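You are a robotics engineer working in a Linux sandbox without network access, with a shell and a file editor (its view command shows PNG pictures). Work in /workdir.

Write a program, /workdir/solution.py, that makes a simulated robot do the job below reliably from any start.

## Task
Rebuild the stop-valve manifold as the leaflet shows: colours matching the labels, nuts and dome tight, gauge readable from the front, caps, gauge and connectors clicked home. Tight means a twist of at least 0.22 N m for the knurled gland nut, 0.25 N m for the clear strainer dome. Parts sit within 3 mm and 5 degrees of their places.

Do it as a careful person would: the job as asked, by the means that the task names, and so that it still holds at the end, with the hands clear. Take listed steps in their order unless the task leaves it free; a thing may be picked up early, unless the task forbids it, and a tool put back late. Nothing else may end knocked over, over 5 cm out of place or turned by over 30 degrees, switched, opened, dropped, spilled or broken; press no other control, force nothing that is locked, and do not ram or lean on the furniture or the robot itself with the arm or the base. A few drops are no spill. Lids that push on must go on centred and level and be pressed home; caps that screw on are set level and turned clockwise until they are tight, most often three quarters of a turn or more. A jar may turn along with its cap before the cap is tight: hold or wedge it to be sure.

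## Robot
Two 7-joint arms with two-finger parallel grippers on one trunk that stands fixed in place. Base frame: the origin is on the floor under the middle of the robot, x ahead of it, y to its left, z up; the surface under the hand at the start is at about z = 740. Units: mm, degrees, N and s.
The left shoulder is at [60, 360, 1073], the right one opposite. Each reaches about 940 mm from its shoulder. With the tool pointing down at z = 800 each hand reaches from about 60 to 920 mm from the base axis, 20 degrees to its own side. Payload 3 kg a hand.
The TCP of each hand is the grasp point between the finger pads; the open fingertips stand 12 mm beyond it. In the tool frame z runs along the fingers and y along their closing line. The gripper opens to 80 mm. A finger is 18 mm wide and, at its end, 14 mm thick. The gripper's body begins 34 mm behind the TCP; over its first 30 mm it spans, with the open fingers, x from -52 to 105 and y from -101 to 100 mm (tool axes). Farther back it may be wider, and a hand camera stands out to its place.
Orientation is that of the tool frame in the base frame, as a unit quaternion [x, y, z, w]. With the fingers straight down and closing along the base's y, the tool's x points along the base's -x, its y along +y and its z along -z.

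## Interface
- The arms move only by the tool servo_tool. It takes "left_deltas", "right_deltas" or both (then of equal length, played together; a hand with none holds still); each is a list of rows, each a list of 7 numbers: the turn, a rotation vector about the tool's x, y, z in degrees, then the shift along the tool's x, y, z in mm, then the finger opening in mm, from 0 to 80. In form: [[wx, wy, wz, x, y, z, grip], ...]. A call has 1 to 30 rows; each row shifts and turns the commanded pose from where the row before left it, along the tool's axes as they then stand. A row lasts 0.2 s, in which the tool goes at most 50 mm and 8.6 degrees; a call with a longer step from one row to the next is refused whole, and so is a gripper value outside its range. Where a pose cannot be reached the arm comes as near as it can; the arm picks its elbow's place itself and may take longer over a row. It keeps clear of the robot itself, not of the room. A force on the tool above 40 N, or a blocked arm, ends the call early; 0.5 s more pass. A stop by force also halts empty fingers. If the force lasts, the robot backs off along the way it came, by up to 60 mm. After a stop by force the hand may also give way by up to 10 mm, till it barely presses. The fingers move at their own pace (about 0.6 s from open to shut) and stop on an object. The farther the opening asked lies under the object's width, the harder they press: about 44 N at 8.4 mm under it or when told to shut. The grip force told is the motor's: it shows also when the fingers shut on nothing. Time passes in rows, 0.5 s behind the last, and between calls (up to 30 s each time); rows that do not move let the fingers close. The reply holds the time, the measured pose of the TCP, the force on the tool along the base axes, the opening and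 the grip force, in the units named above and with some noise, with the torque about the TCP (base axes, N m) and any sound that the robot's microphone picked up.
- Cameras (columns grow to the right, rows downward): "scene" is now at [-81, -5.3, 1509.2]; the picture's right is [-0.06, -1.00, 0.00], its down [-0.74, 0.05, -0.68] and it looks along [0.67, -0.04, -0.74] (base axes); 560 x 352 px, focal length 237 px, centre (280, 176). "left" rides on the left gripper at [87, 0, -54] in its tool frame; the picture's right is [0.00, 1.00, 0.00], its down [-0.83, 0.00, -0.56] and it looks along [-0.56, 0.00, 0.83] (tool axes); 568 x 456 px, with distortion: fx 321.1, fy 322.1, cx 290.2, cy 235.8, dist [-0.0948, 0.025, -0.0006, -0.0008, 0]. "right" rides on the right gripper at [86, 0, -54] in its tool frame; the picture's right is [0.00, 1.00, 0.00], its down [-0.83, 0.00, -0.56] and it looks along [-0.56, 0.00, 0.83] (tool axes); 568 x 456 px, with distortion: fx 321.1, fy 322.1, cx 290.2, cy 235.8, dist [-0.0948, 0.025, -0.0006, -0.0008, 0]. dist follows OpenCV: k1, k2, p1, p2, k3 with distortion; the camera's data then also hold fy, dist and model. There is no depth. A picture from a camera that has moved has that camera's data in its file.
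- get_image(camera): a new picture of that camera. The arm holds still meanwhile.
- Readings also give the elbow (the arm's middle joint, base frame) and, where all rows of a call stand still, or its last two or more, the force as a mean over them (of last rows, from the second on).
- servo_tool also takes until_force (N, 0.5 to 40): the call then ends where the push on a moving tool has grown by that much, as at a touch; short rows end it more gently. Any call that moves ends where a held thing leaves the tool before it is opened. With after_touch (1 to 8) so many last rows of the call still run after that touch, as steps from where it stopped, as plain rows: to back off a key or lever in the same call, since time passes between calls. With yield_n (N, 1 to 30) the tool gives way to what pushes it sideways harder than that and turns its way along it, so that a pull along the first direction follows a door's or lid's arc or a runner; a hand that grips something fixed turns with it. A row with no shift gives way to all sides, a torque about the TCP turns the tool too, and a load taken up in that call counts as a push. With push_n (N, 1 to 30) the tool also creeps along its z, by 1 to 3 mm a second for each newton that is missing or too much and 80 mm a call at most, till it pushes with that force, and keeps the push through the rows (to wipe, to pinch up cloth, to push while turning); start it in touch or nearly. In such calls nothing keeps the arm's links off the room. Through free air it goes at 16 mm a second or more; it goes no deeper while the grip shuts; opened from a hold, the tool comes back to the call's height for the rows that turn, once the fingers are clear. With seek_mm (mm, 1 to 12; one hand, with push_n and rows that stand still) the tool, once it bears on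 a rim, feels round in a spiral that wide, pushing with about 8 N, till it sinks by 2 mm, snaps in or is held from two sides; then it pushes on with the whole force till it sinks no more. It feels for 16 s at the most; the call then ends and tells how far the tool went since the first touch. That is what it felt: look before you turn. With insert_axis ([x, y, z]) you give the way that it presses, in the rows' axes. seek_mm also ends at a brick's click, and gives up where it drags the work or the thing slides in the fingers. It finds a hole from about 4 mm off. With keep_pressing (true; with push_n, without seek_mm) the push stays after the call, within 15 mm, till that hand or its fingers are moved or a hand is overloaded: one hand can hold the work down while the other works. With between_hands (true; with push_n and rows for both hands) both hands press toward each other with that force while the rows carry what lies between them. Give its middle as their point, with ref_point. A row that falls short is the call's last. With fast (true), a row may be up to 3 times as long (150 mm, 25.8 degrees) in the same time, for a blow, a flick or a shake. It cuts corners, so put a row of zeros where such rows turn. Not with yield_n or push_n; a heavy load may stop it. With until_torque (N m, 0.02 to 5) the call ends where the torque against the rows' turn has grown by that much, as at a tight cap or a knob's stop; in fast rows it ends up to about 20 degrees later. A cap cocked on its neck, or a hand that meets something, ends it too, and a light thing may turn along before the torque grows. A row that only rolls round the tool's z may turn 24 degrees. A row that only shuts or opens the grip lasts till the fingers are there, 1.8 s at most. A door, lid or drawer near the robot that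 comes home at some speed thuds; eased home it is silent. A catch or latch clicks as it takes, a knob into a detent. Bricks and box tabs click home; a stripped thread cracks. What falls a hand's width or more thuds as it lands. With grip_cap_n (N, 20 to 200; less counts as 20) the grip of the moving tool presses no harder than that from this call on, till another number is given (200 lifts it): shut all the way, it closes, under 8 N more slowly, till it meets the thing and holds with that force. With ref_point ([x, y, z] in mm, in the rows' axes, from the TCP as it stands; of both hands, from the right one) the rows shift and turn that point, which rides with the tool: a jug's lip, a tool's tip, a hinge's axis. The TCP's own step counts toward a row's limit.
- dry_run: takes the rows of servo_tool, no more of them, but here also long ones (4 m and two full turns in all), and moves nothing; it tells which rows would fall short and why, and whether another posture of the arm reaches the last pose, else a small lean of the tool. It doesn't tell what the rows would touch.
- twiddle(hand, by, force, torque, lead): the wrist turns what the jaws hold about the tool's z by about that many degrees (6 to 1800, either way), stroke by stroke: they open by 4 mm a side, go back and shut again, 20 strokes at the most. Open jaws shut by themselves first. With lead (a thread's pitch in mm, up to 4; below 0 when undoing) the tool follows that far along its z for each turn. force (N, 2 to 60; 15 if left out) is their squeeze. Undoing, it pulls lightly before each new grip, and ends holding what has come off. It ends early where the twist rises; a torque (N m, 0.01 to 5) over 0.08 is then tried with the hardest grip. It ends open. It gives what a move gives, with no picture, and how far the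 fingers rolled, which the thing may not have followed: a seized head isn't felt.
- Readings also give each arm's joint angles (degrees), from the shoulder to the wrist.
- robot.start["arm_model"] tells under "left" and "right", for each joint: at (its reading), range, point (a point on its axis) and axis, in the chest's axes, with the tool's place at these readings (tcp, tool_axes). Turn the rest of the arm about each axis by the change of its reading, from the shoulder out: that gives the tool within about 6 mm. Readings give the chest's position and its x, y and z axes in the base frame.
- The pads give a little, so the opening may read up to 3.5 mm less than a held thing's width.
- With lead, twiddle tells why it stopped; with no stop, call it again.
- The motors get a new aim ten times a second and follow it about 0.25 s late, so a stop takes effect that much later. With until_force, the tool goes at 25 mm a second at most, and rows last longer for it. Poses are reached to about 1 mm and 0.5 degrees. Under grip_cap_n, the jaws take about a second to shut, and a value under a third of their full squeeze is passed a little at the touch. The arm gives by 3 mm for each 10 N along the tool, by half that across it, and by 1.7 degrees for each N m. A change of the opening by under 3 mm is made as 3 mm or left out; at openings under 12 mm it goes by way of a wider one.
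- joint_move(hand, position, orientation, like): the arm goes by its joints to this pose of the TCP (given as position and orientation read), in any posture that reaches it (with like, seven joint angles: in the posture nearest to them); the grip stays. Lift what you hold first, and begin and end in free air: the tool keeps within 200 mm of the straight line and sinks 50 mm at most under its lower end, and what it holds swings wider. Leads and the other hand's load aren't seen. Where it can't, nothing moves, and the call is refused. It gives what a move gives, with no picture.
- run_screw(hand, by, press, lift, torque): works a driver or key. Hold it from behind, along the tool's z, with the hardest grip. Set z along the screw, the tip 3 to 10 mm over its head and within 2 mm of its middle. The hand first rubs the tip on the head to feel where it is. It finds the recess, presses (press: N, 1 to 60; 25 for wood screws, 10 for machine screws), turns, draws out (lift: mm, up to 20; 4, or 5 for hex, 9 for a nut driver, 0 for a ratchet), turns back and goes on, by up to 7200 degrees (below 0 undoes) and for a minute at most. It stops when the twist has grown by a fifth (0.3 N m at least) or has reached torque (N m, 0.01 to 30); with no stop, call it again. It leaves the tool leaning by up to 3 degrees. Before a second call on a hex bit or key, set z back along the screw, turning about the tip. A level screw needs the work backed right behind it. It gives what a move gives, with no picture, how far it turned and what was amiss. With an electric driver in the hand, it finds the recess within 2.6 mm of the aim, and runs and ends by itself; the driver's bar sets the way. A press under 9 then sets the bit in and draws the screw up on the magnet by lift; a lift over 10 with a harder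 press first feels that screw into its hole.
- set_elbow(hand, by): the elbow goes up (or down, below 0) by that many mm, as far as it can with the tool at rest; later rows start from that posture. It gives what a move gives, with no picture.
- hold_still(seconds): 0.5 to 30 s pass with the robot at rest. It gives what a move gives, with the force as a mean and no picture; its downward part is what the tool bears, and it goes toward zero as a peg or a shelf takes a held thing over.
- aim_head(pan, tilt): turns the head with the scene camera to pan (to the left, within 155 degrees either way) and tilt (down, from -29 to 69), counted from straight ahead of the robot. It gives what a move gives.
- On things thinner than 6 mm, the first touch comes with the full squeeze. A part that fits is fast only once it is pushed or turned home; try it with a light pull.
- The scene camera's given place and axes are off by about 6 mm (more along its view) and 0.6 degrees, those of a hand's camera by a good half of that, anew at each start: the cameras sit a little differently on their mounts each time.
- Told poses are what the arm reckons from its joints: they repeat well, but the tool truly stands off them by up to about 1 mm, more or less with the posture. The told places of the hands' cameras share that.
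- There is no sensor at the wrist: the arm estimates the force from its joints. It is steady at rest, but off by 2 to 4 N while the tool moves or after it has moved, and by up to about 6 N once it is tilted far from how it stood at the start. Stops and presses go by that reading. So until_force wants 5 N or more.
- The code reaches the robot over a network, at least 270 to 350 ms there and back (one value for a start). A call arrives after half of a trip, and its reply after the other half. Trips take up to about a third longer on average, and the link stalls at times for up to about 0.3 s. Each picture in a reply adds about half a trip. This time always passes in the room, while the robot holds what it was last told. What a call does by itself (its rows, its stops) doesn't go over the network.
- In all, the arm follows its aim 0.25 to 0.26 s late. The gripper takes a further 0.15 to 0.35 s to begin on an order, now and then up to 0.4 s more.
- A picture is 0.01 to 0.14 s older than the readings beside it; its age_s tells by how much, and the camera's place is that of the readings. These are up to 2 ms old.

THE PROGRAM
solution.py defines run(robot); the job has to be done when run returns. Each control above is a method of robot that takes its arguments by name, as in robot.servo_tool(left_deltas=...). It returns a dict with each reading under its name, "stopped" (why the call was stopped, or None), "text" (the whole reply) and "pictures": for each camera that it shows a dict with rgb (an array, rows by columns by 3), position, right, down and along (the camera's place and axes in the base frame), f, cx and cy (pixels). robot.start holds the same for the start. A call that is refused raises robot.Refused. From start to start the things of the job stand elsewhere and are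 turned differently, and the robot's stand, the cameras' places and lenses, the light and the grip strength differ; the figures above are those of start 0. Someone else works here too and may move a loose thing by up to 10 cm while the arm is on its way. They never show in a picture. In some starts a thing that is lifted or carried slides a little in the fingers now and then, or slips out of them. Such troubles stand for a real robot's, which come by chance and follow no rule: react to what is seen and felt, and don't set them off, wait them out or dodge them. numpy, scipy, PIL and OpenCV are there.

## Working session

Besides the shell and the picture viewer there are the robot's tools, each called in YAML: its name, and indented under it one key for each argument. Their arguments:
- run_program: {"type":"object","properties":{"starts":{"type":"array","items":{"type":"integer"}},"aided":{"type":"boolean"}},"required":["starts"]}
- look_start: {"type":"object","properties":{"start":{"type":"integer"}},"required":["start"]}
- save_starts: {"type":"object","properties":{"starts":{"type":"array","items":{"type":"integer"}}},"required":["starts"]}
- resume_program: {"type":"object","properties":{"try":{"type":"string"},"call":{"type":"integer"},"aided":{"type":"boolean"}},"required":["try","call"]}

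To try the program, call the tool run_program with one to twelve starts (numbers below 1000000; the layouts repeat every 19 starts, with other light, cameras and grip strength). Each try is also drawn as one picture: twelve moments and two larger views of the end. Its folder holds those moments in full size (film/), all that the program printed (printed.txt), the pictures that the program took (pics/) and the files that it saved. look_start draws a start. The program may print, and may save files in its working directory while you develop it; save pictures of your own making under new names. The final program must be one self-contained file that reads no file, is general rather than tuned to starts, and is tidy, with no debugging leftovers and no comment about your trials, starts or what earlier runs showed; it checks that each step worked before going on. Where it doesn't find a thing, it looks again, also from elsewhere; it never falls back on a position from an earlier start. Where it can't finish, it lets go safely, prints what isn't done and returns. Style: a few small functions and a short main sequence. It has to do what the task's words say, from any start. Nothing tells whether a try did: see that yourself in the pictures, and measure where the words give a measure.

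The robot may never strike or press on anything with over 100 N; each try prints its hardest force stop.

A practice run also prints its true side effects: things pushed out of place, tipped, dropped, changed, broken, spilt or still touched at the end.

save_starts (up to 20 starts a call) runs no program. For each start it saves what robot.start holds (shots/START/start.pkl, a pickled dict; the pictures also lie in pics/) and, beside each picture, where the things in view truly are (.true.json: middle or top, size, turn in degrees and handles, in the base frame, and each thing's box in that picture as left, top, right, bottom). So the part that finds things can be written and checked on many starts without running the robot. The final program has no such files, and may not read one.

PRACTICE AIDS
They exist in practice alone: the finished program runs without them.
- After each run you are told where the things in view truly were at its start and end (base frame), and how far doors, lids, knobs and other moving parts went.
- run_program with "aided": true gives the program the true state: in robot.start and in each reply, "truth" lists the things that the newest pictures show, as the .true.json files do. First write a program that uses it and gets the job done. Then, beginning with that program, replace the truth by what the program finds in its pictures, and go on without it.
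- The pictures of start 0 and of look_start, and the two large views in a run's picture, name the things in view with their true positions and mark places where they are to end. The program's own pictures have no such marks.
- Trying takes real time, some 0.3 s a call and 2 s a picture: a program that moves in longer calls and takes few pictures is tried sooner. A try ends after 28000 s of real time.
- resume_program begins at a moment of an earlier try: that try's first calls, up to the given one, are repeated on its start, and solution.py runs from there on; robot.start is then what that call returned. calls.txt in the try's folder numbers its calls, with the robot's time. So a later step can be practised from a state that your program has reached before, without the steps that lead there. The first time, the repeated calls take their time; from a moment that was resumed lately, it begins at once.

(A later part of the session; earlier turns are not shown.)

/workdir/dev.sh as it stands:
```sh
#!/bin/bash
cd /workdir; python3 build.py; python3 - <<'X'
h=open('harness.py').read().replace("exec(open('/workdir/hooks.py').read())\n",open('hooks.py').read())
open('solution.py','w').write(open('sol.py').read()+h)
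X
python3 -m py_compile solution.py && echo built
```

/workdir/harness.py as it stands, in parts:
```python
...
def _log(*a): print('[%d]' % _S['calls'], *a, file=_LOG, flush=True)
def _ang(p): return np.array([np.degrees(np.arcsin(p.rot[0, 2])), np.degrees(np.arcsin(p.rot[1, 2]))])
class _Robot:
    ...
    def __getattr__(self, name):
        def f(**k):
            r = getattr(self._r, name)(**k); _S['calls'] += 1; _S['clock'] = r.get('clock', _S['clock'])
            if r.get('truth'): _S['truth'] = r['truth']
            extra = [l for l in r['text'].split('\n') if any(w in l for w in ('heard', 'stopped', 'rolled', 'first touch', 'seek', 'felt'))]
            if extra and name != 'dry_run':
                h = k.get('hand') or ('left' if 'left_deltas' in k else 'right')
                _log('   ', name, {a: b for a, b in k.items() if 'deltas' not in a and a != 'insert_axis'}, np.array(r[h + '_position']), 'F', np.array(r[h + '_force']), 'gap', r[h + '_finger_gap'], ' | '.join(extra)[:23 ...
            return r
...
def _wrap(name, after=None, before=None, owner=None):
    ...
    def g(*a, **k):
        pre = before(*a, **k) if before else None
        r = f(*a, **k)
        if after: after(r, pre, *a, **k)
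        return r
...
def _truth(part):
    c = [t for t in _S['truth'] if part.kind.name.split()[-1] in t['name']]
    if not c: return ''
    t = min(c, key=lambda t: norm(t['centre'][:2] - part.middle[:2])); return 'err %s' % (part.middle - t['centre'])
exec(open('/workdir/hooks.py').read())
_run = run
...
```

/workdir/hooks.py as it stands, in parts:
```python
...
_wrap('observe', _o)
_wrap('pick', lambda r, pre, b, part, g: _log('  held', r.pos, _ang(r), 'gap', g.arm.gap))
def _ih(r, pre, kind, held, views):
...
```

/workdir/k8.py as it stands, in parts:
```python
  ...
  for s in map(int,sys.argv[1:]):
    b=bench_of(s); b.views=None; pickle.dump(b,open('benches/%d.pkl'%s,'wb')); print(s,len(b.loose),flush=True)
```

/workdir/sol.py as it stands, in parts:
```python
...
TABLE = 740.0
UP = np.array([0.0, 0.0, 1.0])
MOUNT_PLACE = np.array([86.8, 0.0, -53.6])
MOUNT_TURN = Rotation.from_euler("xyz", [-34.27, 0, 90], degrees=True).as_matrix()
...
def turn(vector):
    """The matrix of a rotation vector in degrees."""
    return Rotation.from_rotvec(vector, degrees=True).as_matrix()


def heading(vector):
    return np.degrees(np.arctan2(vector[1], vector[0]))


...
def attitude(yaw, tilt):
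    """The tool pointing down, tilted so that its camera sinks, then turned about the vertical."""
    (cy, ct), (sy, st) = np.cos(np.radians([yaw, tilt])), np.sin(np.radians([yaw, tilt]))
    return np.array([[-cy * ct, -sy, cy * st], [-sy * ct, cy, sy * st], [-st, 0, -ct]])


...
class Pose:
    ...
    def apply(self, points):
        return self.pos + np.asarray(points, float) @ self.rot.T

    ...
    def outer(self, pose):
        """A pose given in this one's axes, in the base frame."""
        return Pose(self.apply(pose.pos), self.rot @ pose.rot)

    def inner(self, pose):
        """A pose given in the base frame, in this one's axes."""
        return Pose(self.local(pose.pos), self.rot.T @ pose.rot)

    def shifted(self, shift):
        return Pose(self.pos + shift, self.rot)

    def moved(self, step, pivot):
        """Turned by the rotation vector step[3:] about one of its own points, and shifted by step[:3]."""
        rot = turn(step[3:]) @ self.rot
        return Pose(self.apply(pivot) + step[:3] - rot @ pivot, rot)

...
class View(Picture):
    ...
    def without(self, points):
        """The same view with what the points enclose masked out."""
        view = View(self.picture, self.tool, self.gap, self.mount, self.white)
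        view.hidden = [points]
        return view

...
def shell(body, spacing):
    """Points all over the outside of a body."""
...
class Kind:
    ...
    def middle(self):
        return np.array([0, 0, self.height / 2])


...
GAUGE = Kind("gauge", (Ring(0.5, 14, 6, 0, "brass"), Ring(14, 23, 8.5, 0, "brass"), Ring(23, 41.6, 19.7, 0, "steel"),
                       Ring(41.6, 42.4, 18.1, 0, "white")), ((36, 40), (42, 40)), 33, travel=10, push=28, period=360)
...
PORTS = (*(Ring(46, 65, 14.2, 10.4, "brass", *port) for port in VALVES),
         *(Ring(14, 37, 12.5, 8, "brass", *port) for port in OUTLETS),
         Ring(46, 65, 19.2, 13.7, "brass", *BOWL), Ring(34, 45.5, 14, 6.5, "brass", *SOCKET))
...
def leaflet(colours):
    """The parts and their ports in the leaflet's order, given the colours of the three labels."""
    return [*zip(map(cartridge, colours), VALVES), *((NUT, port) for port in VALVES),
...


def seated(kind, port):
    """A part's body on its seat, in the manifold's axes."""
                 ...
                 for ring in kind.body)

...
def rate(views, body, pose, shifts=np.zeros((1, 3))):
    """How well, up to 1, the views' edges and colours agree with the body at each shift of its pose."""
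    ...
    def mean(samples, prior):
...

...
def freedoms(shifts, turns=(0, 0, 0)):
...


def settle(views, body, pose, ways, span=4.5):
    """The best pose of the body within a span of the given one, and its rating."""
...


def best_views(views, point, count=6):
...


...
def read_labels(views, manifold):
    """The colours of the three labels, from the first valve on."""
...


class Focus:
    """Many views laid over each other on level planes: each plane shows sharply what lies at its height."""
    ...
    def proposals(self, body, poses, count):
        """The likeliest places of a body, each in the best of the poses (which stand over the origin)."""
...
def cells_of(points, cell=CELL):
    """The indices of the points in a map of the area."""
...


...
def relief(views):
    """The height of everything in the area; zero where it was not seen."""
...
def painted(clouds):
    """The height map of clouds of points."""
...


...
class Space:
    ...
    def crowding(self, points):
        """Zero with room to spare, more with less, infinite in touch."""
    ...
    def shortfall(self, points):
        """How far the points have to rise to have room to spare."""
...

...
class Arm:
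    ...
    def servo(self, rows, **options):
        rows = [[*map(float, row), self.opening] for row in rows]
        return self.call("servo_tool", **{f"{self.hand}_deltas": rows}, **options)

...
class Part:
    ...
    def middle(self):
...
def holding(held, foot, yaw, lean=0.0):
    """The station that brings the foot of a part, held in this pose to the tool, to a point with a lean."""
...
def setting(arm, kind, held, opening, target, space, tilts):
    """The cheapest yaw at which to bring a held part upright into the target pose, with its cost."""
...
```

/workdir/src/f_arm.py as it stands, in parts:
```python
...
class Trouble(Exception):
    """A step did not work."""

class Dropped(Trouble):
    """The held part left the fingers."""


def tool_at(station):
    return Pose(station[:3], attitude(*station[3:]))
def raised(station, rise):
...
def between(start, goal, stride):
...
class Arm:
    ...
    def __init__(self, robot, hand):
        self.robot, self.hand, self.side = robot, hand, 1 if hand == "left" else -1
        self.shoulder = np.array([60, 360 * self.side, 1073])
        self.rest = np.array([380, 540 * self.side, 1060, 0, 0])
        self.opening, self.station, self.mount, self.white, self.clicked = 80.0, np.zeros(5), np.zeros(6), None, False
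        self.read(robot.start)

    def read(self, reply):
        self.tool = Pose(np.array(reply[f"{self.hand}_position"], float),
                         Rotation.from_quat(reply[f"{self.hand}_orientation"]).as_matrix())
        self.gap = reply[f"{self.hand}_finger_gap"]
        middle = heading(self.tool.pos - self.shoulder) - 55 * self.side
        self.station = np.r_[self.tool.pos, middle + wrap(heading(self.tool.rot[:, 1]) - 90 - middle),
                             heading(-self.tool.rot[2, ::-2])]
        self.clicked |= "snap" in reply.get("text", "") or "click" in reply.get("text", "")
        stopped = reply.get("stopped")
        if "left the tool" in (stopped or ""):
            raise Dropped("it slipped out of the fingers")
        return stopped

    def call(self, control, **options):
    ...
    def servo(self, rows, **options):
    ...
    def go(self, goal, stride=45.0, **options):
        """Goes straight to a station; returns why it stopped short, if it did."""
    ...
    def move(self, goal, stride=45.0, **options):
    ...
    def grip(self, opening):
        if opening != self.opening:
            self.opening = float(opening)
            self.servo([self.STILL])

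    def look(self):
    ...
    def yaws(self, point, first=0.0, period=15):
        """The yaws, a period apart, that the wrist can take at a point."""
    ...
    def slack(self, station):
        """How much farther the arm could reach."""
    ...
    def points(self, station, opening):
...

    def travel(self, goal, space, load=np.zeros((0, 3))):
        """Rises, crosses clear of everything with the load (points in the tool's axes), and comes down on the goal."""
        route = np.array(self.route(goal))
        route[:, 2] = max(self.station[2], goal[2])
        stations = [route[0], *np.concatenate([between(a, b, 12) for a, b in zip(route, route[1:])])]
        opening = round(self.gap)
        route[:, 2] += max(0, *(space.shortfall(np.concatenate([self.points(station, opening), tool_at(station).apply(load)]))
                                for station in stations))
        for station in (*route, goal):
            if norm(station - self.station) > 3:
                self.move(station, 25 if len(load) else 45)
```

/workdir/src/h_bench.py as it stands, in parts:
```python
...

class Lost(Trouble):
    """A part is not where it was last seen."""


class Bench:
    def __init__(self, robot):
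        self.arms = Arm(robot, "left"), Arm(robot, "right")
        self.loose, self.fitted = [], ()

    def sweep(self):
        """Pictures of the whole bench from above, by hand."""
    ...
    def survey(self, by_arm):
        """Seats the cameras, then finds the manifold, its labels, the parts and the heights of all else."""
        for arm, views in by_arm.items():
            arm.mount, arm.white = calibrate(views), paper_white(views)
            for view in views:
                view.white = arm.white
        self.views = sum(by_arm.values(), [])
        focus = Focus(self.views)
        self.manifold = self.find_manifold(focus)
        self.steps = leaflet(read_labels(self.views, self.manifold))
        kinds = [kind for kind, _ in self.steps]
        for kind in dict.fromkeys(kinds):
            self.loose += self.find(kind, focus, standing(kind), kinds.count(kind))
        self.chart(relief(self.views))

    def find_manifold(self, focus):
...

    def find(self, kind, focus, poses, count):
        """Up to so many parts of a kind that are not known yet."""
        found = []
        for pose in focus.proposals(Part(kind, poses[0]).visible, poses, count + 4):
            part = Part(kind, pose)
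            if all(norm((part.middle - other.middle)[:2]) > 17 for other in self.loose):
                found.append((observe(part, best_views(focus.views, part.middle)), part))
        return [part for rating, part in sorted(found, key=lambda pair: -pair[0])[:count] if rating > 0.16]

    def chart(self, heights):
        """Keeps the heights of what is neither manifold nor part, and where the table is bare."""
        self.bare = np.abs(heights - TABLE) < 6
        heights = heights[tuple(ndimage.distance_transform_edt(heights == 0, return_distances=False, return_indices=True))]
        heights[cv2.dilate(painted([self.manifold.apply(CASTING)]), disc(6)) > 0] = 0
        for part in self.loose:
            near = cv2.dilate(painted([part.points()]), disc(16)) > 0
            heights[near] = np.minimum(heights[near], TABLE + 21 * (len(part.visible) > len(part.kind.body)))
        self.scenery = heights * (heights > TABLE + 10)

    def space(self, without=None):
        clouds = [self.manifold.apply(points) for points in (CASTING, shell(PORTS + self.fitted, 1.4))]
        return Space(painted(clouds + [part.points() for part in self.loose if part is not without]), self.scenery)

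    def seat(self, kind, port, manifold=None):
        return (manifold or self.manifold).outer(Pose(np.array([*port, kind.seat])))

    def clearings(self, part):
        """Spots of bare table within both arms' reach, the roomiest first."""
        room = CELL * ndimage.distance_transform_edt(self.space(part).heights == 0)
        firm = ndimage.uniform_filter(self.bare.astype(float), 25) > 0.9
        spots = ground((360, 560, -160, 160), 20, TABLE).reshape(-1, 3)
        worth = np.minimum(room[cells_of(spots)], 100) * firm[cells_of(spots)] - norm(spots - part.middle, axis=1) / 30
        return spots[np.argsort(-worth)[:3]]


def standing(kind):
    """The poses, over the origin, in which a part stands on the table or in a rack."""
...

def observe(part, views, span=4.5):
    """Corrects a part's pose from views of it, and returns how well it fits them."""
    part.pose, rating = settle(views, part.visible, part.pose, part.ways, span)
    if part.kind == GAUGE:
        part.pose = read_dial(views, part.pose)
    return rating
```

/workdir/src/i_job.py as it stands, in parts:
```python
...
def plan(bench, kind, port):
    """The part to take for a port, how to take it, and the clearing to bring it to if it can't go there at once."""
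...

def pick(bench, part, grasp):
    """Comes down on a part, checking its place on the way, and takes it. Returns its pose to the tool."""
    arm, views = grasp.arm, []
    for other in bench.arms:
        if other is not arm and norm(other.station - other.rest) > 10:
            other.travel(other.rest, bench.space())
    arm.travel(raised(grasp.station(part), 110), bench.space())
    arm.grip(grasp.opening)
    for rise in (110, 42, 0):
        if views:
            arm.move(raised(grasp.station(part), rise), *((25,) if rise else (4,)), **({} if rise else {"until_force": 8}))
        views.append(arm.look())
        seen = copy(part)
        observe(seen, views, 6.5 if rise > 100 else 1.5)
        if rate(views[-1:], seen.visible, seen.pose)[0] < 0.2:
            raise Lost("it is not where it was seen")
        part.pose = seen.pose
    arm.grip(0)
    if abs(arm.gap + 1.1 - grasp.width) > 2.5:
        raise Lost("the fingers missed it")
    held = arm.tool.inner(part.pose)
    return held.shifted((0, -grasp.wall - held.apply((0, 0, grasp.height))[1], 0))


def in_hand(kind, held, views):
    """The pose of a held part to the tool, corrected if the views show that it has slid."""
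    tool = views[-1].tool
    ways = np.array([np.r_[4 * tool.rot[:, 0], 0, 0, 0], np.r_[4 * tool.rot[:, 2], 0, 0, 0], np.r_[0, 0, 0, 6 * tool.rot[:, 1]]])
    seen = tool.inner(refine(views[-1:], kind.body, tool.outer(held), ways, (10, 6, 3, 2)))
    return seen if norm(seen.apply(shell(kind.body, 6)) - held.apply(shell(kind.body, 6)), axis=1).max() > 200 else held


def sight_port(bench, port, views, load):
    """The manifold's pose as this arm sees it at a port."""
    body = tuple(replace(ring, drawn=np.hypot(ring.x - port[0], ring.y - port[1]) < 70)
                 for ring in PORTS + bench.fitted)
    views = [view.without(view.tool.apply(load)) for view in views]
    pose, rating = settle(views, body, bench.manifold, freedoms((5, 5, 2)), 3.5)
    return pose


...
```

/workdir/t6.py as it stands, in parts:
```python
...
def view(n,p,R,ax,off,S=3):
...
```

```bash
cd /workdir && python3 - <<'E'
s=open('src/f_arm.py').read()
a=s.index("    def travel(self")
s=s[:a]+'''    def travel(self, goal, space):
        """Rises, crosses clear of everything, and comes down on the goal."""
        route = np.array(self.route(goal))
        load = self.held.apply(shell(self.load.kind.body, 6)) if self.load else np.zeros((0, 3))
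        stations = [route[0], *np.concatenate([between(a, b, 12) for a, b in zip(route, route[1:])])]
        route[:, 2] = np.maximum(route[:, 2], max(
            station[2] + space.shortfall(np.concatenate([self.points(station, round(self.gap)), tool_at(station).apply(load)]))
            for station in stations))
        for station in (*route, goal):
            if norm(station - self.station) > 3:
                self.move(station, 25 if self.load else 45)

    def viewpoints(self, point, space):
        """Stations, spread round a point, from which the camera looks down on it."""
        stations = []
        for yaw in self.yaws(point, heading(point - self.shoulder) - 195 * self.side, 70):
            for slope in (15, 28, 42):
                rot = attitude(yaw, slope - 34)
                station = np.r_[point - rot @ (MOUNT_PLACE + 250 * MOUNT_TURN[:, 2]), yaw, slope - 34]
                if self.slack(station) > 5 and space.crowding(self.points(station, 80)) == 0:
                    stations.append(station)
                    break
        return sorted(stations, key=lambda station: station[3] * np.sign(np.mean(stations, 0)[3] - self.station[3]))
'''
s=s.replace('''        self.opening, self.station, self.mount, self.white, self.clicked = 80.0, np.zeros(5), np.zeros(6), None, False
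''','''        self.opening, self.mount, self.white, self.clicked = 80.0, np.zeros(6), None, False
        self.load = self.held = None
''')
s=s.replace('''        if "left the tool" in (stopped or ""):
            raise Dropped("it slipped out of the fingers")
''','''        if self.load:
            self.load.pose = self.tool.outer(self.held)
            if "left the tool" in (stopped or "") or self.gap < 2:
                self.load = None
                raise Trouble("it slipped out of the fingers")
''')
s=s.replace('''class Dropped(Trouble):
    """The held part left the fingers."""


''','')
s=s.replace('''        if opening != self.opening:
            self.opening = float(opening)
''','''        if opening != self.opening:
            self.opening, self.load = float(opening), None
''')
open('src/f_arm.py','w').write(s)

s=open('src/h_bench.py').read()
s=s.replace('''class Lost(Trouble):
    """A part is not where it was last seen."""


''','')
s=s.replace('''        self.loose, self.fitted = [], ()
''','''        self.loose, self.fitted, self.scenery = [], (), painted([])
''')
a=s.index("    def find(self"); b=s.index("    def chart")
s=s[:a]+'''    def find(self, kind, focus, poses, count):
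        """Up to so many parts of a kind that rest on something and are not known yet."""
        found, heights = [], np.maximum(self.space().heights, TABLE)
        for pose in focus.proposals(Part(kind, poses[0]).visible, poses, count + 7):
            part = Part(kind, pose)
            rating = observe(part, best_views(focus.views, part.middle))
            above = part.points()[:, 2] - heights[cells_of(part.points())]
            if rating > 0.18 and np.mean(above < -4) < 0.3 and above.min() < 12:
                found.append((rating, part))
        return [part for _, part in sorted(found, key=lambda pair: -pair[0])[:count]]

    def search(self, part):
        """Looks for a part round where it was last, then all over the bench."""
        self.loose.remove(part)
        point, space = np.r_[part.middle[:2], TABLE + 15], self.space()
        arm = max(self.arms, key=lambda arm: (len(arm.viewpoints(point, space)), arm.side * point[1]))
        self.park(arm)
        views = []
        for station in arm.viewpoints(point, space):
            arm.travel(station, space)
            arm.grip(80)
            views.append(arm.look())
        area = np.repeat(np.round(point[:2]), 2) + (-160, 160, -160, 160)
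        found = self.find(part.kind, Focus(views, area), fallen(part.kind), 1) if len(views) > 1 else []
        if not found:
            self.park()
            found = self.find(part.kind, Focus(sum(self.sweep().values(), [])), fallen(part.kind), 1)
        self.loose += found

    def park(self, but=None):
        for arm in self.arms:
            if arm is not but and norm(arm.station - arm.rest) > 10:
                arm.travel(arm.rest, self.space())

'''+s[b:]
s=s.replace('''        self.views = sum(by_arm.values(), [])
        focus = Focus(self.views)
        self.manifold = self.find_manifold(focus)
        self.steps = leaflet(read_labels(self.views, self.manifold))''','''        focus = Focus(sum(by_arm.values(), []))
        self.manifold = self.find_manifold(focus)
        self.steps = leaflet(read_labels(focus.views, self.manifold))''').replace("relief(self.views)","relief(focus.views)")
s=s.replace('''def observe(''','''def fallen(kind):
    """The poses, over the origin, in which a part may lie on the table, the plate, the rack or the casting."""
    leans = (60, 90) if kind == GAUGE else (90,)
    rots = [turn([0, 0, yaw]) @ turn([0, lean, 0]) for lean in leans for yaw in range(0, 360, 20)]
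    rots += [pose.rot for pose in standing(kind)] + [turn([0, 180, 0])] * (not kind.reversible)
    return [Pose((TABLE + floor + 0.5 - np.min(shell(kind.body, 6) @ rot[2])) * UP - rot @ kind.middle * (1, 1, 0), rot)
            for rot in rots for floor in (0, 8, 21, 46)]


def observe(''')
s=s.replace('''    if part.kind == GAUGE:
''','''    if part.kind.reversible and part.pose.lean > 90:
        part.pose = part.pose.moved(np.r_[0, 0, 0, 180 * part.pose.rot[:, 0]], part.kind.middle)
    if part.kind == GAUGE:
''')
open('src/h_bench.py','w').write(s)

s=open('src/i_job.py').read()
a=s.index("def pick(")
s=s[:a]+'''def pick(bench, part, grasp):
    """Comes down on a part, checking its place on the way, and takes it."""
    arm, views = grasp.arm, []
    bench.park(arm)
    arm.travel(raised(grasp.station(part), 110), bench.space())
    arm.grip(grasp.opening)
    for rise in (110, 42, 0):
        if views:
            arm.move(raised(grasp.station(part), rise), 12 if rise else 4, until_force=9)
        views.append(arm.look())
        seen = copy(part)
        observe(seen, views, 6.5 if rise > 100 else 1.5)
        if rate(views[-1:], seen.visible, seen.pose)[0] < 0.2:
            raise Trouble("it is not where it was seen")
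        part.pose = seen.pose
    arm.grip(0)
    if abs(arm.gap + 1.1 - grasp.width) > 2.5:
        raise Trouble("the fingers missed it")
    held = arm.tool.inner(part.pose)
    arm.load, arm.held = part, held.shifted((0, -grasp.wall - held.apply((0, 0, grasp.height))[1], 0))


def in_hand(kind, held, views):
    """The pose of a held part to the tool, corrected if the views show that it has slid."""
    return held


def around(bench, port):
    """The manifold as built so far, with only what is near a port drawn."""
    return tuple(replace(ring, drawn=np.hypot(ring.x - port[0], ring.y - port[1]) < 70) for ring in PORTS + bench.fitted)


def sight_port(bench, port, views, load):
    """The manifold's pose as this arm sees it at a port."""
    views = [view.without(view.tool.apply(load)) for view in views]
    return settle(views, around(bench, port), bench.manifold, freedoms((5, 5, 2)), 3.5)[0]


def mouth(bench, port):
    """The height of what stands highest on a port."""
    return max(ring.top for ring in PORTS + bench.fitted if (ring.x, ring.y) == port)


def sink(arm, station, force):
    """Goes down slowly till it pushes with a force; returns how far above the station it got."""
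    arm.go(raised(station, -4), 1.5 if force > 10 else 2.0, until_force=force)
    return arm.station[2] - station[2]


def insert(bench, grasp, port):
    """Brings the held part over its port, lines it up by sight and lowers it in. Returns the manifold's pose."""
    arm = grasp.arm
    kind, space = arm.load.kind, bench.space(arm.load)
    gap, seat = mouth(bench, port) - kind.seat, bench.seat(kind, port)
    yaw = setting(arm, kind, arm.held, grasp.opening, seat, space, (-90, 90))[1]
    arm.travel(raised(holding(arm.held, seat.pos, yaw), gap + 70), space)
    views = [arm.look()]
    arm.move(raised(holding(arm.held, seat.pos, yaw), gap + 28), 20)
    views.append(arm.look())
    arm.held = in_hand(kind, arm.held, views)
    manifold = sight_port(bench, port, views, arm.held.apply(shell(kind.body, 6)))
    station = holding(arm.held, bench.seat(kind, port, manifold).pos, yaw)
    for rise in (14, 5):
        arm.move(raised(station, gap + rise), 6)
    arm.clicked = False
    if sink(arm, station, 6) > kind.travel + 2.5 and not kind.wall:
        arm.servo([arm.STILL] * 5, push_n=10, seek_mm=4, insert_axis=list(-arm.tool.rot[2]))
    if kind.torque:
        screw(arm, kind)
    if kind.push and not arm.clicked:
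        sink(arm, raised(station, -10), kind.push)
    return manifold


def let_go(arm, opening):
    arm.grip(max(opening, arm.opening))
    arm.go(raised(arm.station, 55), 20)


def screw(arm, kind):
    """Turns a nut or the dome on till it is tight."""
    arm.opening, arm.load = arm.gap + 8, None
    for _ in range(4):
        if "torque" in (arm.call("twiddle", hand=arm.hand, by=1440, force=15, torque=kind.torque, lead=2) or ""):
            return
    raise Trouble("it does not get tight")


def set_down(bench, grasp, spot):
    """Stands the held part on a clearing."""
    arm = grasp.arm
    space = bench.space(arm.load)
    yaw = setting(arm, arm.load.kind, arm.held, grasp.opening, spot, space, (-90, 90))[1]
    station = holding(arm.held, spot.pos, yaw)
    arm.travel(raised(station, 20), space)
    sink(arm, station, 5)
    arm.held = arm.tool.inner(Pose(spot.pos, arm.load.pose.rot))
    let_go(arm, grasp.opening - 3)


def inspect(bench, arm, kind, port, manifold):
    """How far above its seat a part is seen to sit, and how well it is seen there."""
    body = seated(kind, port) + tuple(replace(ring, drawn=False) for ring in PORTS + bench.fitted)
    views, rises = [arm.look()], np.arange(-3, 22, 0.5)
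    ratings = rate(views, body, manifold, rises[:, None] * UP)
    return rises[ratings.argmax()], ratings.max()


def attempt(bench, kind, port):
    """One move of a part toward its port; returns whether it is home."""
    part, grasp, spot = plan(bench, kind, port)
    try:
        pick(bench, part, grasp)
        if spot:
            set_down(bench, grasp, spot)
            return False
        manifold = insert(bench, grasp, port)
        let_go(grasp.arm, grasp.opening - 3)
        inspect(bench, grasp.arm, kind, port, manifold)
    except Trouble as trouble:
        print(f"{kind.name}: {trouble}; looking for it again")
        let_go(grasp.arm, grasp.opening)
        bench.search(part)
        return False
    bench.loose.remove(part)
    bench.fitted += seated(kind, port)
    return True


def run(robot):
    bench = Bench(robot)
    bench.survey(bench.sweep())
    for kind, port in bench.steps:
        try:
            if not any(attempt(bench, kind, port) for _ in range(6)):
                print("not done:", kind.name)
        except Trouble as trouble:
            print("not done:", kind.name, trouble)
    bench.park()
'''
open('src/i_job.py','w').write(s)

s=open('hooks.py').read()
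s=s.replace("_log('  held', r.pos, _ang(r), 'gap', g.arm.gap)","_log('  held', g.arm.held.pos, _ang(g.arm.held), 'gap', g.arm.gap)")
s+='''def _in(r, pre, bench, arm, kind, port, m):
    _log('  INSPECT #%d' % (len(_VIEWS) - 1), kind.name, 'rise %.1f rate %.2f' % r, 'clicked', arm.clicked, _truth(Part(kind, bench.seat(kind, port, m))))
_wrap('inspect', _in)
def _sb(bench, part): _log('SEARCH', part.kind.name, part.middle); _S['tag'] = ''; return list(bench.loose)
def _sa(r, pre, bench, part):
    for p in bench.loose:
        if p not in pre: _log('FOUND', p.middle, 'lean %.0f' % p.pose.lean, _truth(p), '#%d' % (len(_VIEWS) - 1))
    _log('   truth', [(t['centre'], t['tilt']) for t in _S['truth'] if part.kind.name.split()[-1] in t['name']])
_wrap('search', _sa, _sb, owner=Bench)
_wrap('survey', lambda r, pre, b, v: _log('SURVEY', len(b.loose), b.manifold.pos), owner=Bench)
_print = print
def print(*a, **k):
    _print(*a, **k)
    if 'file' not in k: _print('[%d] PRINT' % _S['calls'], *a, file=_LOG, flush=True)
'''
open('hooks.py','w').write(s)
s=open('harness.py').read()
s=s.replace("' | '.join(extra)[:230].replace('the force on the tool changed by as much as was asked', 'TOUCH')","' | '.join(extra).replace('the force on the tool changed by as much as was asked', 'TOUCH').replace(\"; the commanded pose now lies on the row's line, as far along as the tool got\", '')[:260]")
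open('harness.py','w').write(s)
E
./dev.sh; sed -i 's/b.views=None; //' k8.py; python3 k8.py 4
```

```text
built
4 19
```

run_program:
  starts: [4,7,11,13]
  aided: true

```text
start 4: the program ran to its end; ended at 1772 s after 600 calls; force stops 1, the hardest at 40 N; side effects: none; picture: runs/016_start4/film.png
truly, at the start (base frame, mm): red valve cartridge middle [732.0, 178.0, 767.0], turned 145.0 degrees; black handwheel middle [426.0, -186.0, 746.0], turned 178.0 degrees; blue valve cartridge middle [467.0, -33.0, 767.0], turned 35.0 degrees; black handwheel middle [613.0, -335.0, 746.0], turned 53.0 degrees; green valve cartridge middle [807.0, 123.0, 767.0], turned 156.0 degrees; black handwheel middle [501.0, -204.0, 746.0], turned 76.0 degrees; orange sealing ring middle [725.0, -351.0, 744.0], turned 83.0 degrees; gauze strainer middle [506.0, 61.0, 768.0], turned 23.0 degrees; knurled gland nut middle [510.0, 157.0, 747.0], turned -93.0 degrees; red index cap middle [474.0, -101.0, 747.0], turned -105.0 degrees; white hose connector middle [750.0, -48.0, 771.0], turned -89.0 degrees; knurled gland nut middle [601.0, 163.0, 747.0], turned -77.0 degrees; blue index cap middle [527.0, -56.0, 747.0], turned -92.0 degrees; white hose connector middle [751.0, -98.0, 771.0], turned -89.0 degrees; knurled gland nut middle [674.0, 161.0, 747.0], turned -74.0 degrees; green index cap middle [518.0, 2.0, 747.0], turned -56.0 degrees
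truly, at the end (base frame, mm): black handwheel middle [649.0, -62.0, 826.0], turned 180.0 degrees; blue valve cartridge middle [647.0, -127.0, 813.0], turned 4.0 degrees; black handwheel middle [646.0, -193.0, 826.0], turned 45.0 degrees; black handwheel middle [648.0, -127.0, 826.0], turned 90.0 degrees; orange sealing ring middle [450.0, -149.0, 744.0], turned 98.0 degrees; gauze strainer middle [650.0, 68.0, 814.0], turned 22.0 degrees; white hose connector middle [590.0, -61.0, 789.0], turned -119.0 degrees; knurled gland nut middle [647.0, -128.0, 803.0], turned -83.0 degrees; blue index cap middle [647.0, -127.0, 841.0], turned -61.0 degrees; white hose connector middle [750.0, -98.0, 771.0], turned -89.0 degrees; knurled gland nut middle [646.0, -194.0, 803.0], turned -106.0 degrees; green index cap middle [645.0, -194.0, 841.0], turned -100.0 degrees; white hose connector middle [582.0, -120.0, 795.0], turned 117.0 degrees; clear strainer dome middle [650.0, 68.0, 821.0], turned -118.0 degrees; pressure gauge middle [649.0, 1.0, 793.0], turned -90.0 degrees; slotted plant pot middle [505.0, 524.0, 771.0], turned -90.0 degrees
handwheel: it is not where it was seen; looking for it again
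not done: sealing ring
connector: it is not where it was seen; looking for it again
not done: connector no hand can take it
calls 600 clock 1771.5 real 1521

start 7: the program ran to its end; ended at 2601 s after 851 calls; force stops 1, the hardest at 43 N; side effects: none; picture: runs/016_start7/film.png
truly, at the start (base frame, mm): red valve cartridge middle [802.0, 32.0, 767.0], turned -143.0 degrees; black handwheel middle [583.0, -192.0, 746.0], turned 0.0 degrees; blue valve cartridge middle [425.0, 294.0, 767.0], turned -147.0 degrees; black handwheel middle [454.0, 79.0, 746.0], turned 97.0 degrees; green valve cartridge middle [359.0, 155.0, 767.0], turned 46.0 degrees; black handwheel middle [674.0, -230.0, 746.0], turned -82.0 degrees; orange sealing ring middle [799.0, -190.0, 744.0], turned 1.0 degrees; gauze strainer middle [397.0, 211.0, 768.0], turned -140.0 degrees; knurled gland nut middle [483.0, 171.0, 747.0], turned -99.0 degrees; red index cap middle [507.0, 11.0, 747.0], turned -69.0 degrees; white hose connector middle [737.0, 54.0, 771.0], turned -88.0 degrees; knurled gland nut middle [549.0, 300.0, 747.0], turned 18.0 degrees; blue index cap middle [522.0, -75.0, 747.0], turned 54.0 degrees; white hose connector middle [739.0, 4.0, 771.0], turned -88.0 degrees; knurled gland nut middle [729.0, 272.0, 747.0], turned -86.0 degrees; green index cap middle [522.0, 52.0, 747.0], turned -105.0 degrees
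truly, at the end (base frame, mm): black handwheel middle [650.0, -27.0, 826.0], turned 0.0 degrees; blue valve cartridge middle [650.0, -27.0, 813.0], turned -162.0 degrees; black handwheel middle [651.0, 38.0, 846.0], turned 88.0 degrees; green valve cartridge middle [650.0, -94.0, 813.0], turned 20.0 degrees; black handwheel middle [673.0, -230.0, 746.0], turned -67.0 degrees; orange sealing ring middle [450.0, -110.0, 744.0], turned 39.0 degrees; gauze strainer middle [650.0, 169.0, 814.0], turned -124.0 degrees; knurled gland nut middle [650.0, 39.0, 803.0], turned -119.0 degrees; red index cap middle [607.0, -8.0, 757.0], turned 110.0 degrees; white hose connector middle [593.0, 39.0, 789.0], turned -74.0 degrees; knurled gland nut middle [650.0, 41.0, 818.0], turned 44.0 degrees; blue index cap middle [650.0, -27.0, 839.0], turned 69.0 degrees; white hose connector middle [592.0, -93.0, 789.0], turned 168.0 degrees; knurled gland nut middle [653.0, 41.0, 833.0], turned -32.0 degrees; green index cap middle [650.0, -94.0, 839.0], turned -75.0 degrees; white hose connector middle [742.0, -46.0, 771.0], turned -90.0 degrees
gland nut: it does not get tight; looking for it again
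gland nut: it does not get tight; looking for it again
gland nut: it is not where it was seen; looking for it again
gland nut: it does not get tight; looking for it again
not done: gland nut no hand can take it
not done: gland nut no hand can take it
not done: gland nut no hand can take it
handwheel: it slipped out of the fingers; looking for it again
not done: handwheel the right arm stopped: out of reach
red cap: the right arm stopped: out of reach; looking for it again
not done: red cap no hand can take it
not done: sealing ring
dome: it slipped out of the fingers; looking for it again
not done: dome the left arm stopped: out of reach
gauge: it slipped out of the fingers; looking for it again
not done: gauge the right arm stopped: out of reach
connector: the left arm stopped: out of reach; looking for it again
not done: connector the left arm stopped: out of reach
connector: it is not where it was seen; looking for it again
connector: it is not where it was seen; looking for it again
calls 851 clock 2600.7 real 1979

start 11: the program did not end by itself; ended at 70 s after 55 calls; force stops 0; side effects: none; picture: runs/016_start11/film.png
truly, at the start (base frame, mm): red valve cartridge middle [804.0, 58.0, 767.0], turned 80.0 degrees; black handwheel middle [448.0, -165.0, 746.0], turned -49.0 degrees; blue valve cartridge middle [443.0, 121.0, 767.0], turned 128.0 degrees; black handwheel middle [446.0, -235.0, 746.0], turned 1.0 degrees; green valve cartridge middle [715.0, 155.0, 767.0], turned -37.0 degrees; black handwheel middle [607.0, -377.0, 746.0], turned -95.0 degrees; orange sealing ring middle [686.0, -348.0, 744.0], turned -83.0 degrees; gauze strainer middle [440.0, 48.0, 768.0], turned 21.0 degrees; knurled gland nut middle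 [543.0, 142.0, 747.0], turned -17.0 degrees; red index cap middle [513.0, -122.0, 747.0], turned -96.0 degrees; white hose connector middle [736.0, -93.0, 771.0], turned -90.0 degrees; knurled gland nut middle [602.0, 125.0, 747.0], turned -90.0 degrees; blue index cap middle [506.0, -198.0, 747.0], turned -83.0 degrees; white hose connector middle [735.0, -143.0, 771.0], turned -90.0 degrees; knurled gland nut middle [664.0, 131.0, 747.0], turned -88.0 degrees; green index cap middle [470.0, -54.0, 747.0], turned -90.0 degrees
truly, at the end (base frame, mm): red valve cartridge middle [804.0, 58.0, 767.0], turned 80.0 degrees; black handwheel middle [448.0, -165.0, 746.0], turned -49.0 degrees; blue valve cartridge middle [443.0, 121.0, 767.0], turned 128.0 degrees; black handwheel middle [446.0, -235.0, 746.0], turned 1.0 degrees; green valve cartridge middle [715.0, 155.0, 767.0], turned -37.0 degrees; black handwheel middle [607.0, -377.0, 746.0], turned -95.0 degrees; orange sealing ring middle [686.0, -348.0, 744.0], turned -83.0 degrees; gauze strainer middle [440.0, 48.0, 768.0], turned 21.0 degrees; knurled gland nut middle [543.0, 142.0, 747.0], turned -17.0 degrees; red index cap middle [513.0, -122.0, 747.0], turned -96.0 degrees; white hose connector middle [736.0, -93.0, 771.0], turned -90.0 degrees; knurled gland nut middle [602.0, 125.0, 747.0], turned -90.0 degrees; blue index cap middle [506.0, -198.0, 747.0], turned -83.0 degrees; white hose connector middle [735.0, -143.0, 771.0], turned -90.0 degrees; knurled gland nut middle [664.0, 131.0, 747.0], turned -88.0 degrees; green index cap middle [470.0, -54.0, 747.0], turned -90.0 degrees

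start 13: the program ran to its end; ended at 1505 s after 527 calls; force stops 1, the hardest at 40 N; side effects: none; picture: runs/016_start13/film.png
truly, at the start (base frame, mm): red valve cartridge middle [463.0, 113.0, 767.0], turned -179.0 degrees; black handwheel middle [515.0, -305.0, 746.0], turned -134.0 degrees; blue valve cartridge middle [628.0, 165.0, 767.0], turned 2.0 degrees; black handwheel middle [431.0, -72.0, 746.0], turned -86.0 degrees; green valve cartridge middle [799.0, -79.0, 767.0], turned -166.0 degrees; black handwheel middle [406.0, -149.0, 746.0], turned -29.0 degrees; orange sealing ring middle [721.0, -336.0, 744.0], turned 43.0 degrees; gauze strainer middle [642.0, 223.0, 768.0], turned 172.0 degrees; knurled gland nut middle [471.0, 162.0, 747.0], turned -96.0 degrees; red index cap middle [528.0, -182.0, 747.0], turned -91.0 degrees; white hose connector middle [748.0, -52.0, 771.0], turned -90.0 degrees; knurled gland nut middle [581.0, 167.0, 747.0], turned -95.0 degrees; blue index cap middle [493.0, -69.0, 747.0], turned -83.0 degrees; white hose connector middle [748.0, -102.0, 771.0], turned -90.0 degrees; knurled gland nut middle [681.0, 165.0, 747.0], turned -118.0 degrees; green index cap middle [484.0, -127.0, 747.0], turned -83.0 degrees
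truly, at the end (base frame, mm): red valve cartridge middle [649.0, -63.0, 813.0], turned 166.0 degrees; black handwheel middle [648.0, -129.0, 826.0], turned -90.0 degrees; blue valve cartridge middle [648.0, -128.0, 813.0], turned -29.0 degrees; black handwheel middle [649.0, -62.0, 826.0], turned -90.0 degrees; black handwheel middle [647.0, -194.0, 826.0], turned 0.0 degrees; orange sealing ring middle [432.0, -30.0, 744.0], turned 58.0 degrees; gauze strainer middle [650.0, 67.0, 814.0], turned -173.0 degrees; knurled gland nut middle [649.0, -62.0, 803.0], turned -130.0 degrees; red index cap middle [649.0, -63.0, 841.0], turned -61.0 degrees; white hose connector middle [748.0, -52.0, 771.0], turned -90.0 degrees; knurled gland nut middle [648.0, -128.0, 803.0], turned -138.0 degrees; blue index cap middle [648.0, -128.0, 839.0], turned -98.0 degrees; white hose connector middle [748.0, -102.0, 771.0], turned -90.0 degrees; knurled gland nut middle [647.0, -194.0, 803.0], turned -133.0 degrees; green index cap middle [647.0, -194.0, 841.0], turned -98.0 degrees; white hose connector middle [748.0, -152.0, 771.0], turned -90.0 degrees
handwheel: it is not where it was seen; looking for it again
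not done: sealing ring
connector: the right arm stopped: out of reach; looking for it again
not done: connector the right arm stopped: out of reach
connector: it is not where it was seen; looking for it again
not done: connector the right arm stopped: out of reach
connector: the right arm stopped: out of reach; looking for it again
not done: connector the right arm stopped: out of reach
calls 527 clock 1504.4 real 1370
```

```bash
cd /workdir; cat runs/016_start11/printed.txt | tail -3; free -m | head -2; grep -v 'seen #' runs/016_start4/log.txt | sed -n '22,200p' | sed 's/servo_tool //; s/stopped in row/row/; s/(left hand)//; s/(right hand)//' | cut -c1-210 | awk '/PLAN (gland nut|handwheel) \(0, -/{skip=1} /PLAN (gland nut|handwheel) \(0, 0|PLAN red cap|PLAN seal|PLAN strainer/{skip=0} /PLAN seal/{n++; if(n>1)skip=1} !skip'
```

```text
               total        used        free      shared  buff/cache   available
Mem:            3984         277        3796          13          68        3706
[114]   INSPECT #41 green cartridge rise -1.0 rate 0.48 clicked False err [0.2 0.3 0.1]
[114] PLAN gland nut (0, 0) [510.5 157.5 739.9] lean 0 right yaw 45 tilt 0 h 16 
[124]   held [ 0.  0. 19.] [0. 0.] gap 37.2
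[129]   inhand #45 [ 0.6 -0.  -0.5] 0.0 r 0.36/0.36 #46 [ 0.7  0.  -0.6] -0.1 r 0.35/0.34
[129]   port [651.5 -61.8 740. ] vs survey [ 0.5 -0.   1.3]
[132]     {'until_force': 6} [652.1 -61.6 827.9] F [0.6 1.5 0.1] gap 37.2 row 21 : TOUCH
[132]   sink 6 short 13.9 side [0.6 0.2] yaw 30 tilt -0.2
[133]     {'push_n': 10, 'seek_mm': 4} [651.1 -61.6 818.3] F [-0.5  0.4  1. ] gap 37.2 the right tool went since the first touch: [-1.2, -0.1, -9.6] | row 5 : it sank and bears again, or is held from two sides;
[134]     twiddle {'hand': 'right', 'by': 1440, 'force': 15, 'torque': 0.35, 'lead': 2} [650.7 -62.  814.7] F [-1.   0.  -0.1] gap 57.7 fingers rolled: 1030.0
[135]     twiddle {'hand': 'right', 'by': 1440, 'force': 15, 'torque': 0.35, 'lead': 2} [650.7 -61.8 817.5] F [-1.7  1.1  1.5] gap 57.2 fingers rolled: 529.0
[136]     twiddle {'hand': 'right', 'by': 1440, 'force': 15, 'torque': 0.35, 'lead': 2} [648.9 -62.2 820.6] F [-1.   1.2 -0.3] gap 56.7 fingers rolled: 697.0 | stopped: the twist at the wrist rose to the torque
[139]   INSPECT #47 gland nut rise -2.5 rate 0.45 clicked False err [ 2.5  0.2 -0.6]
[198] PLAN handwheel (0, 0) [ 501.6 -204.7  739.9] lean 0 right yaw 15 tilt 0 h 11 
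[203] PRINT handwheel: it is not where it was seen; looking for it again
[204] SEARCH handwheel [ 502.5 -203.8  743.2]
[215] FOUND [ 463.8 -293.7  745.5] lean 0 err [-0.2  0.3 -0.5] #69
[215]    truth [([426.0, -186.0, 746.0], 0), ([613.0, -335.0, 746.0], 0), ([464.0, -294.0, 746.0], 0)]
[215] PLAN handwheel (0, 0) [ 426.3 -186.6  739.8] lean 0 right yaw 30 tilt 0 h 11 
[223]   held [ 0.2  0.  13.7] [ 0.4 -0. ] gap 42.6
[228]   inhand #73 [ 0.2  0.  -0.4] 0.6 r 0.42/0.43 #74 [ 0.2  0.  -0.3] 0.6 r 0.43/0.43
[228]   port [648.6 -61.6 739.2] vs survey [-2.3  0.2  0.6]
[231]     {'until_force': 6} [649.5 -61.7 833.8] F [-1.7 -1.6  2.4] gap 42.6 row 15 : TOUCH
[231]   sink 6 short 0.8 side [ 0.6 -0.2] yaw 32 tilt -0.1
[234]   INSPECT #75 handwheel rise 1.5 rate 0.54 clicked False err [-0.4  0.4 -1.4]
[273] PLAN red cap (0, 0) [ 473.9 -101.5  739.6] lean 0 right yaw 30 tilt 0 h 11 
[281]   held [ 0.4  0.  14.4] [0. 0.] gap 18.2
[286]   inhand #91 [ 0.6  0.  -0.7] 1.8 r 0.30/0.32 #92 [ 0.3  0.  -0.5] 2.3 r 0.29/0.32
[286]   port [648.8 -61.6 739.5] vs survey [-2.2  0.2  0.9]
[289]     {'until_force': 6} [649.3 -61.7 847.4] F [-1.5  0.8  1.1] gap 18.2 row 9 : TOUCH
[289]   sink 6 short -0.5 side [ 0.2 -0.3] yaw 30 tilt 0.0
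[290]     {'until_force': 16} [649.7 -61.2 847.4] F [-0.7  1.   3. ] gap 18.2 row 6 : TOUCH
[290]   sink 16 short 9.5 side [0.6 0.2] yaw 30 tilt 0.0
[293]   INSPECT #93 red cap rise -0.5 rate 0.58 clicked False err [-0.2  0.4 -1. ]
[293] PLAN blue cap (0, -66) [527.6 -56.5 738.5] lean 0 right yaw -15 tilt 0 h 11 
[302]   held [ 0.1 -0.  14.3] [0.  0.1] gap 17.7
[307]   inhand #97 [ 0.5 -0.  -1.1] 1.7 r 0.27/0.40 #98 [ 0.6 -0.  -1.2] 1.2 r 0.24/0.37
[307]   port [ 648.2 -127.8  739.4] vs survey [-2.8  0.   0.8]
[310]     {'until_force': 6} [ 648.8 -127.7  852.2] F [-2.5  0.8  1.6] gap 17.7 row 6 : TOUCH
[310]   sink 6 short 4.5 side [0.5 0. ] yaw 15 tilt -0.1
[311]     {'until_force': 16} [ 649.  -127.6  851.7] F [-1.6  0.3  1.2] gap 17.7 row 7 : TOUCH
[311]   sink 16 short 14.0 side [0.7 0.1] yaw 15 tilt -0.1
[314]   INSPECT #99 blue cap rise -1.0 rate 0.67 clicked False err [ 0.2  0.2 -1.1]
[314] PLAN green cap (0, -132) [518.2   2.  738.6] lean 0 right yaw 60 tilt 0 h 11 
[323]   held [ 1.  -0.1 14.5] [0.1 0.3] gap 17.7
[328]   inhand #103 [ 0.1 -0.  -0.7] 1.9 r 0.25/0.32 #104 [-0.1  0.  -0.6] 1.6 r 0.21/0.27
[328]   port [ 647.  -193.6  739. ] vs survey [-4.   0.2  0.3]
[331]     {'until_force': 6} [ 647.  -193.1  852.6] F [-1.4 -0.8  1.5] gap 17.4 row 6 : TOUCH
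[331]   sink 6 short 5.1 side [-1.   0.1] yaw 15 tilt 0.2
[332]     {'until_force': 16} [ 647.7 -192.7  851.9] F [-0.6  0.3  1.4] gap 17.4 row 6 : TOUCH
[332]   sink 16 short 14.4 side [-0.3  0.5] yaw 15 tilt 0.0
[335]   INSPECT #105 green cap rise -2.0 rate 0.64 clicked False err [ 2.   0.4 -1.6]
[335] PLAN sealing ring (0, 130) [ 725.3 -351.1  739.7] lean 0 right yaw 15 tilt 0 h 11 stage [ 450. -150.  740.]
[344]   held [  0.  -22.8  14.7] [0. 0.] gap 7.0
[348]     {'until_force': 5} [ 438.8 -130.6  753.8] F [-1.2 -0.8  2.1] gap 7.0 row 13 : TOUCH
[348]   sink 5 short -0.9 side [ 0.2 -0.3] yaw 30 tilt 0.2
[415] PLAN strainer (0, 130) [506.   61.1 735.8] lean 0 left yaw -30 tilt 0 h 45 
[425]   held [ 1.5 -0.3 45.1] [-0.2  0.4] gap 25.2
[430]   inhand #127 [-0.1  0.  -1.9] -1.8 r 0.30/0.62 #128 [-0.1  0.  -1.8] -2.0 r 0.29/0.58
[430]   port [650.4  68.5 740.3] vs survey [-0.5  0.3  1.7]
[433]     {'until_force': 6} [651.7  67.2 829.9] F [0.5 0.8 0.9] gap 25.2 row 15 : TOUCH
[433]   sink 6 short -1.6 side [ 0.1 -1. ] yaw -30 tilt -0.0
[436]   INSPECT #129 strainer rise 1.5 rate 0.54 clicked False err [ 0.4  0.5 -0.3]
[436] PLAN dome (0, 130) [803.8 180.2 737.4] lean 0 left yaw 0 tilt 0 h 40 
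[444]   held [ 0.6 -0.2 41.9] [0.2 0.2] gap 46.5
[449]   inhand #133 [-0.6  0.  -0.7] -1.0 r 0.35/0.38 #134 [-0.3  0.  -0.7] -1.0 r 0.33/0.34
[449]   port [650.   68.  740.7] vs survey [-0.8 -0.2  2.1]
[452]     {'until_force': 6} [651.5  67.7 839.5] F [3.1 0.8 0. ] gap 46.5 row 26 : TOUCH
[452]   sink 6 short 2.8 side [ 0.7 -0. ] yaw -30 tilt -0.3
[453]     twiddle {'hand': 'left', 'by': 1440, 'force': 15, 'torque': 0.4, 'lead': 2} [650.5  68.5 834.5] F [-0.6  1.8  0.1] gap 70.7 fingers rolled: 1062.0 | stopped: the twist at the wrist rose to the torque 
[456]   INSPECT #135 dome rise -2.5 rate 0.28 clicked False 
[456] PLAN gauge (0, 63) [ 753.  -213.5  745.7] lean 0 right yaw -60 tilt 0 h 42 
[466]   held [ 0.8  0.2 44.8] [ 0.1 -0.2] gap 38.5
[472]   inhand #139 [-1. -0.  0.] -0.3 r 0.29/0.39 #140 [-0.8  0.  -0.1] -0.4 r 0.24/0.34
[472]   port [649.4   1.3 738.5] vs survey [-1.5  0.1 -0.2]
[475]     {'until_force': 6} [649.9   1.  828.7] F [-2.7  1.2  0.3] gap 38.5 row 5 : TOUCH
[475]   sink 6 short 12.4 side [0.2 0.6] yaw -61 tilt -0.2
[476]     {'until_force': 28} [649.9   0.1 816.2] F [-1.9 -0.3  3.1] gap 38.5 heard: snap | row 17 : TOUCH
[476]   sink 28 short 9.9 side [ 0.2 -0.3] yaw -61 tilt -0.3
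[479]   INSPECT #141 gauge rise 0.5 rate 0.48 clicked True 
[479] PLAN connector (-58, 0) [749.4 -48.5 746.6] lean 0 right yaw -15 tilt 0 h 41 
[487]   held [ 0.  -0.  44.1] [-0.3  0. ] gap 10.4
[493]   inhand #145 [ 1.7  0.  -1.4] 4.3 r 0.24/0.23 #146 [ 1.5 -0.  -1.2] 4.1 r 0.23/0.23
[493]   port [589.2 -61.1 740.2] vs survey [-3.7  0.7  1.5]
[496]     {'until_force': 6} [589.6 -60.3 818.5] F [-0.7 -1.7  3.4] gap 10.4 row 8 : TOUCH
[496]   sink 6 short 10.2 side [0.5 0.7] yaw -45 tilt 0.3
[497]     {'until_force': 28} [589.8 -60.1 807.7] F [-0.7  0.7  4.6] gap 10.7 heard: snap | row 17 : TOUCH
[497]   sink 28 short 9.4 side [0.7 0.9] yaw -45 tilt 0.4
[500]   INSPECT #147 connector rise -0.5 rate 0.28 clicked True err [-0.8 -0.1 -0.2]
[500] PLAN connector (-58, -66) [750.2 -98.4 746.9] lean 0 right yaw 0 tilt 0 h 41 
[508] PRINT connector: it is not where it was seen; looking for it again
[509] SEARCH connector [750.2 -98.4 771.4]
[578]    truth [([751.0, -98.0, 771.0], 0), ([751.0, -148.0, 771.0], 0)]
[578] PLAN connector (-58, -66) [ 751.4 -148.4  746.3] lean 0 right yaw -30 tilt 0 h 41 
[586]   held [ 1.1  0.3 43.3] [ 0.4 -0.4] gap 10.9
[592]   inhand #183 [ 0.8  0.  -1.1] 2.6 r 0.29/0.34 #184 [-0.2  0.  -0.3] 0.7 r 0.22/0.24
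[592]   port [ 589.3 -126.1  738.7] vs survey [-3.7  1.8  0. ]
[595]     {'until_force': 6} [ 588.2 -125.2  818.9] F [-2.1 -0.9  2.4] gap 10.9 row 6 : TOUCH
[595]   sink 6 short 12.9 side [0.1 0.2] yaw 165 tilt -0.4
[596]     {'until_force': 28} [ 588.6 -125.3  818.7] F [-3.4 -1.5  3.4] gap 10.9 row 9 : TOUCH
[596]   sink 28 short 22.7 side [0.5 0.1] yaw 165 tilt -0.4
[599]   INSPECT #185 connector rise -3.0 rate 0.10 clicked False err [ 7.3 -6.1 -7.7]
[599] PRINT not done: connector no hand can take it
[600] PRINT calls 600 clock 1771.5 real 1521
```

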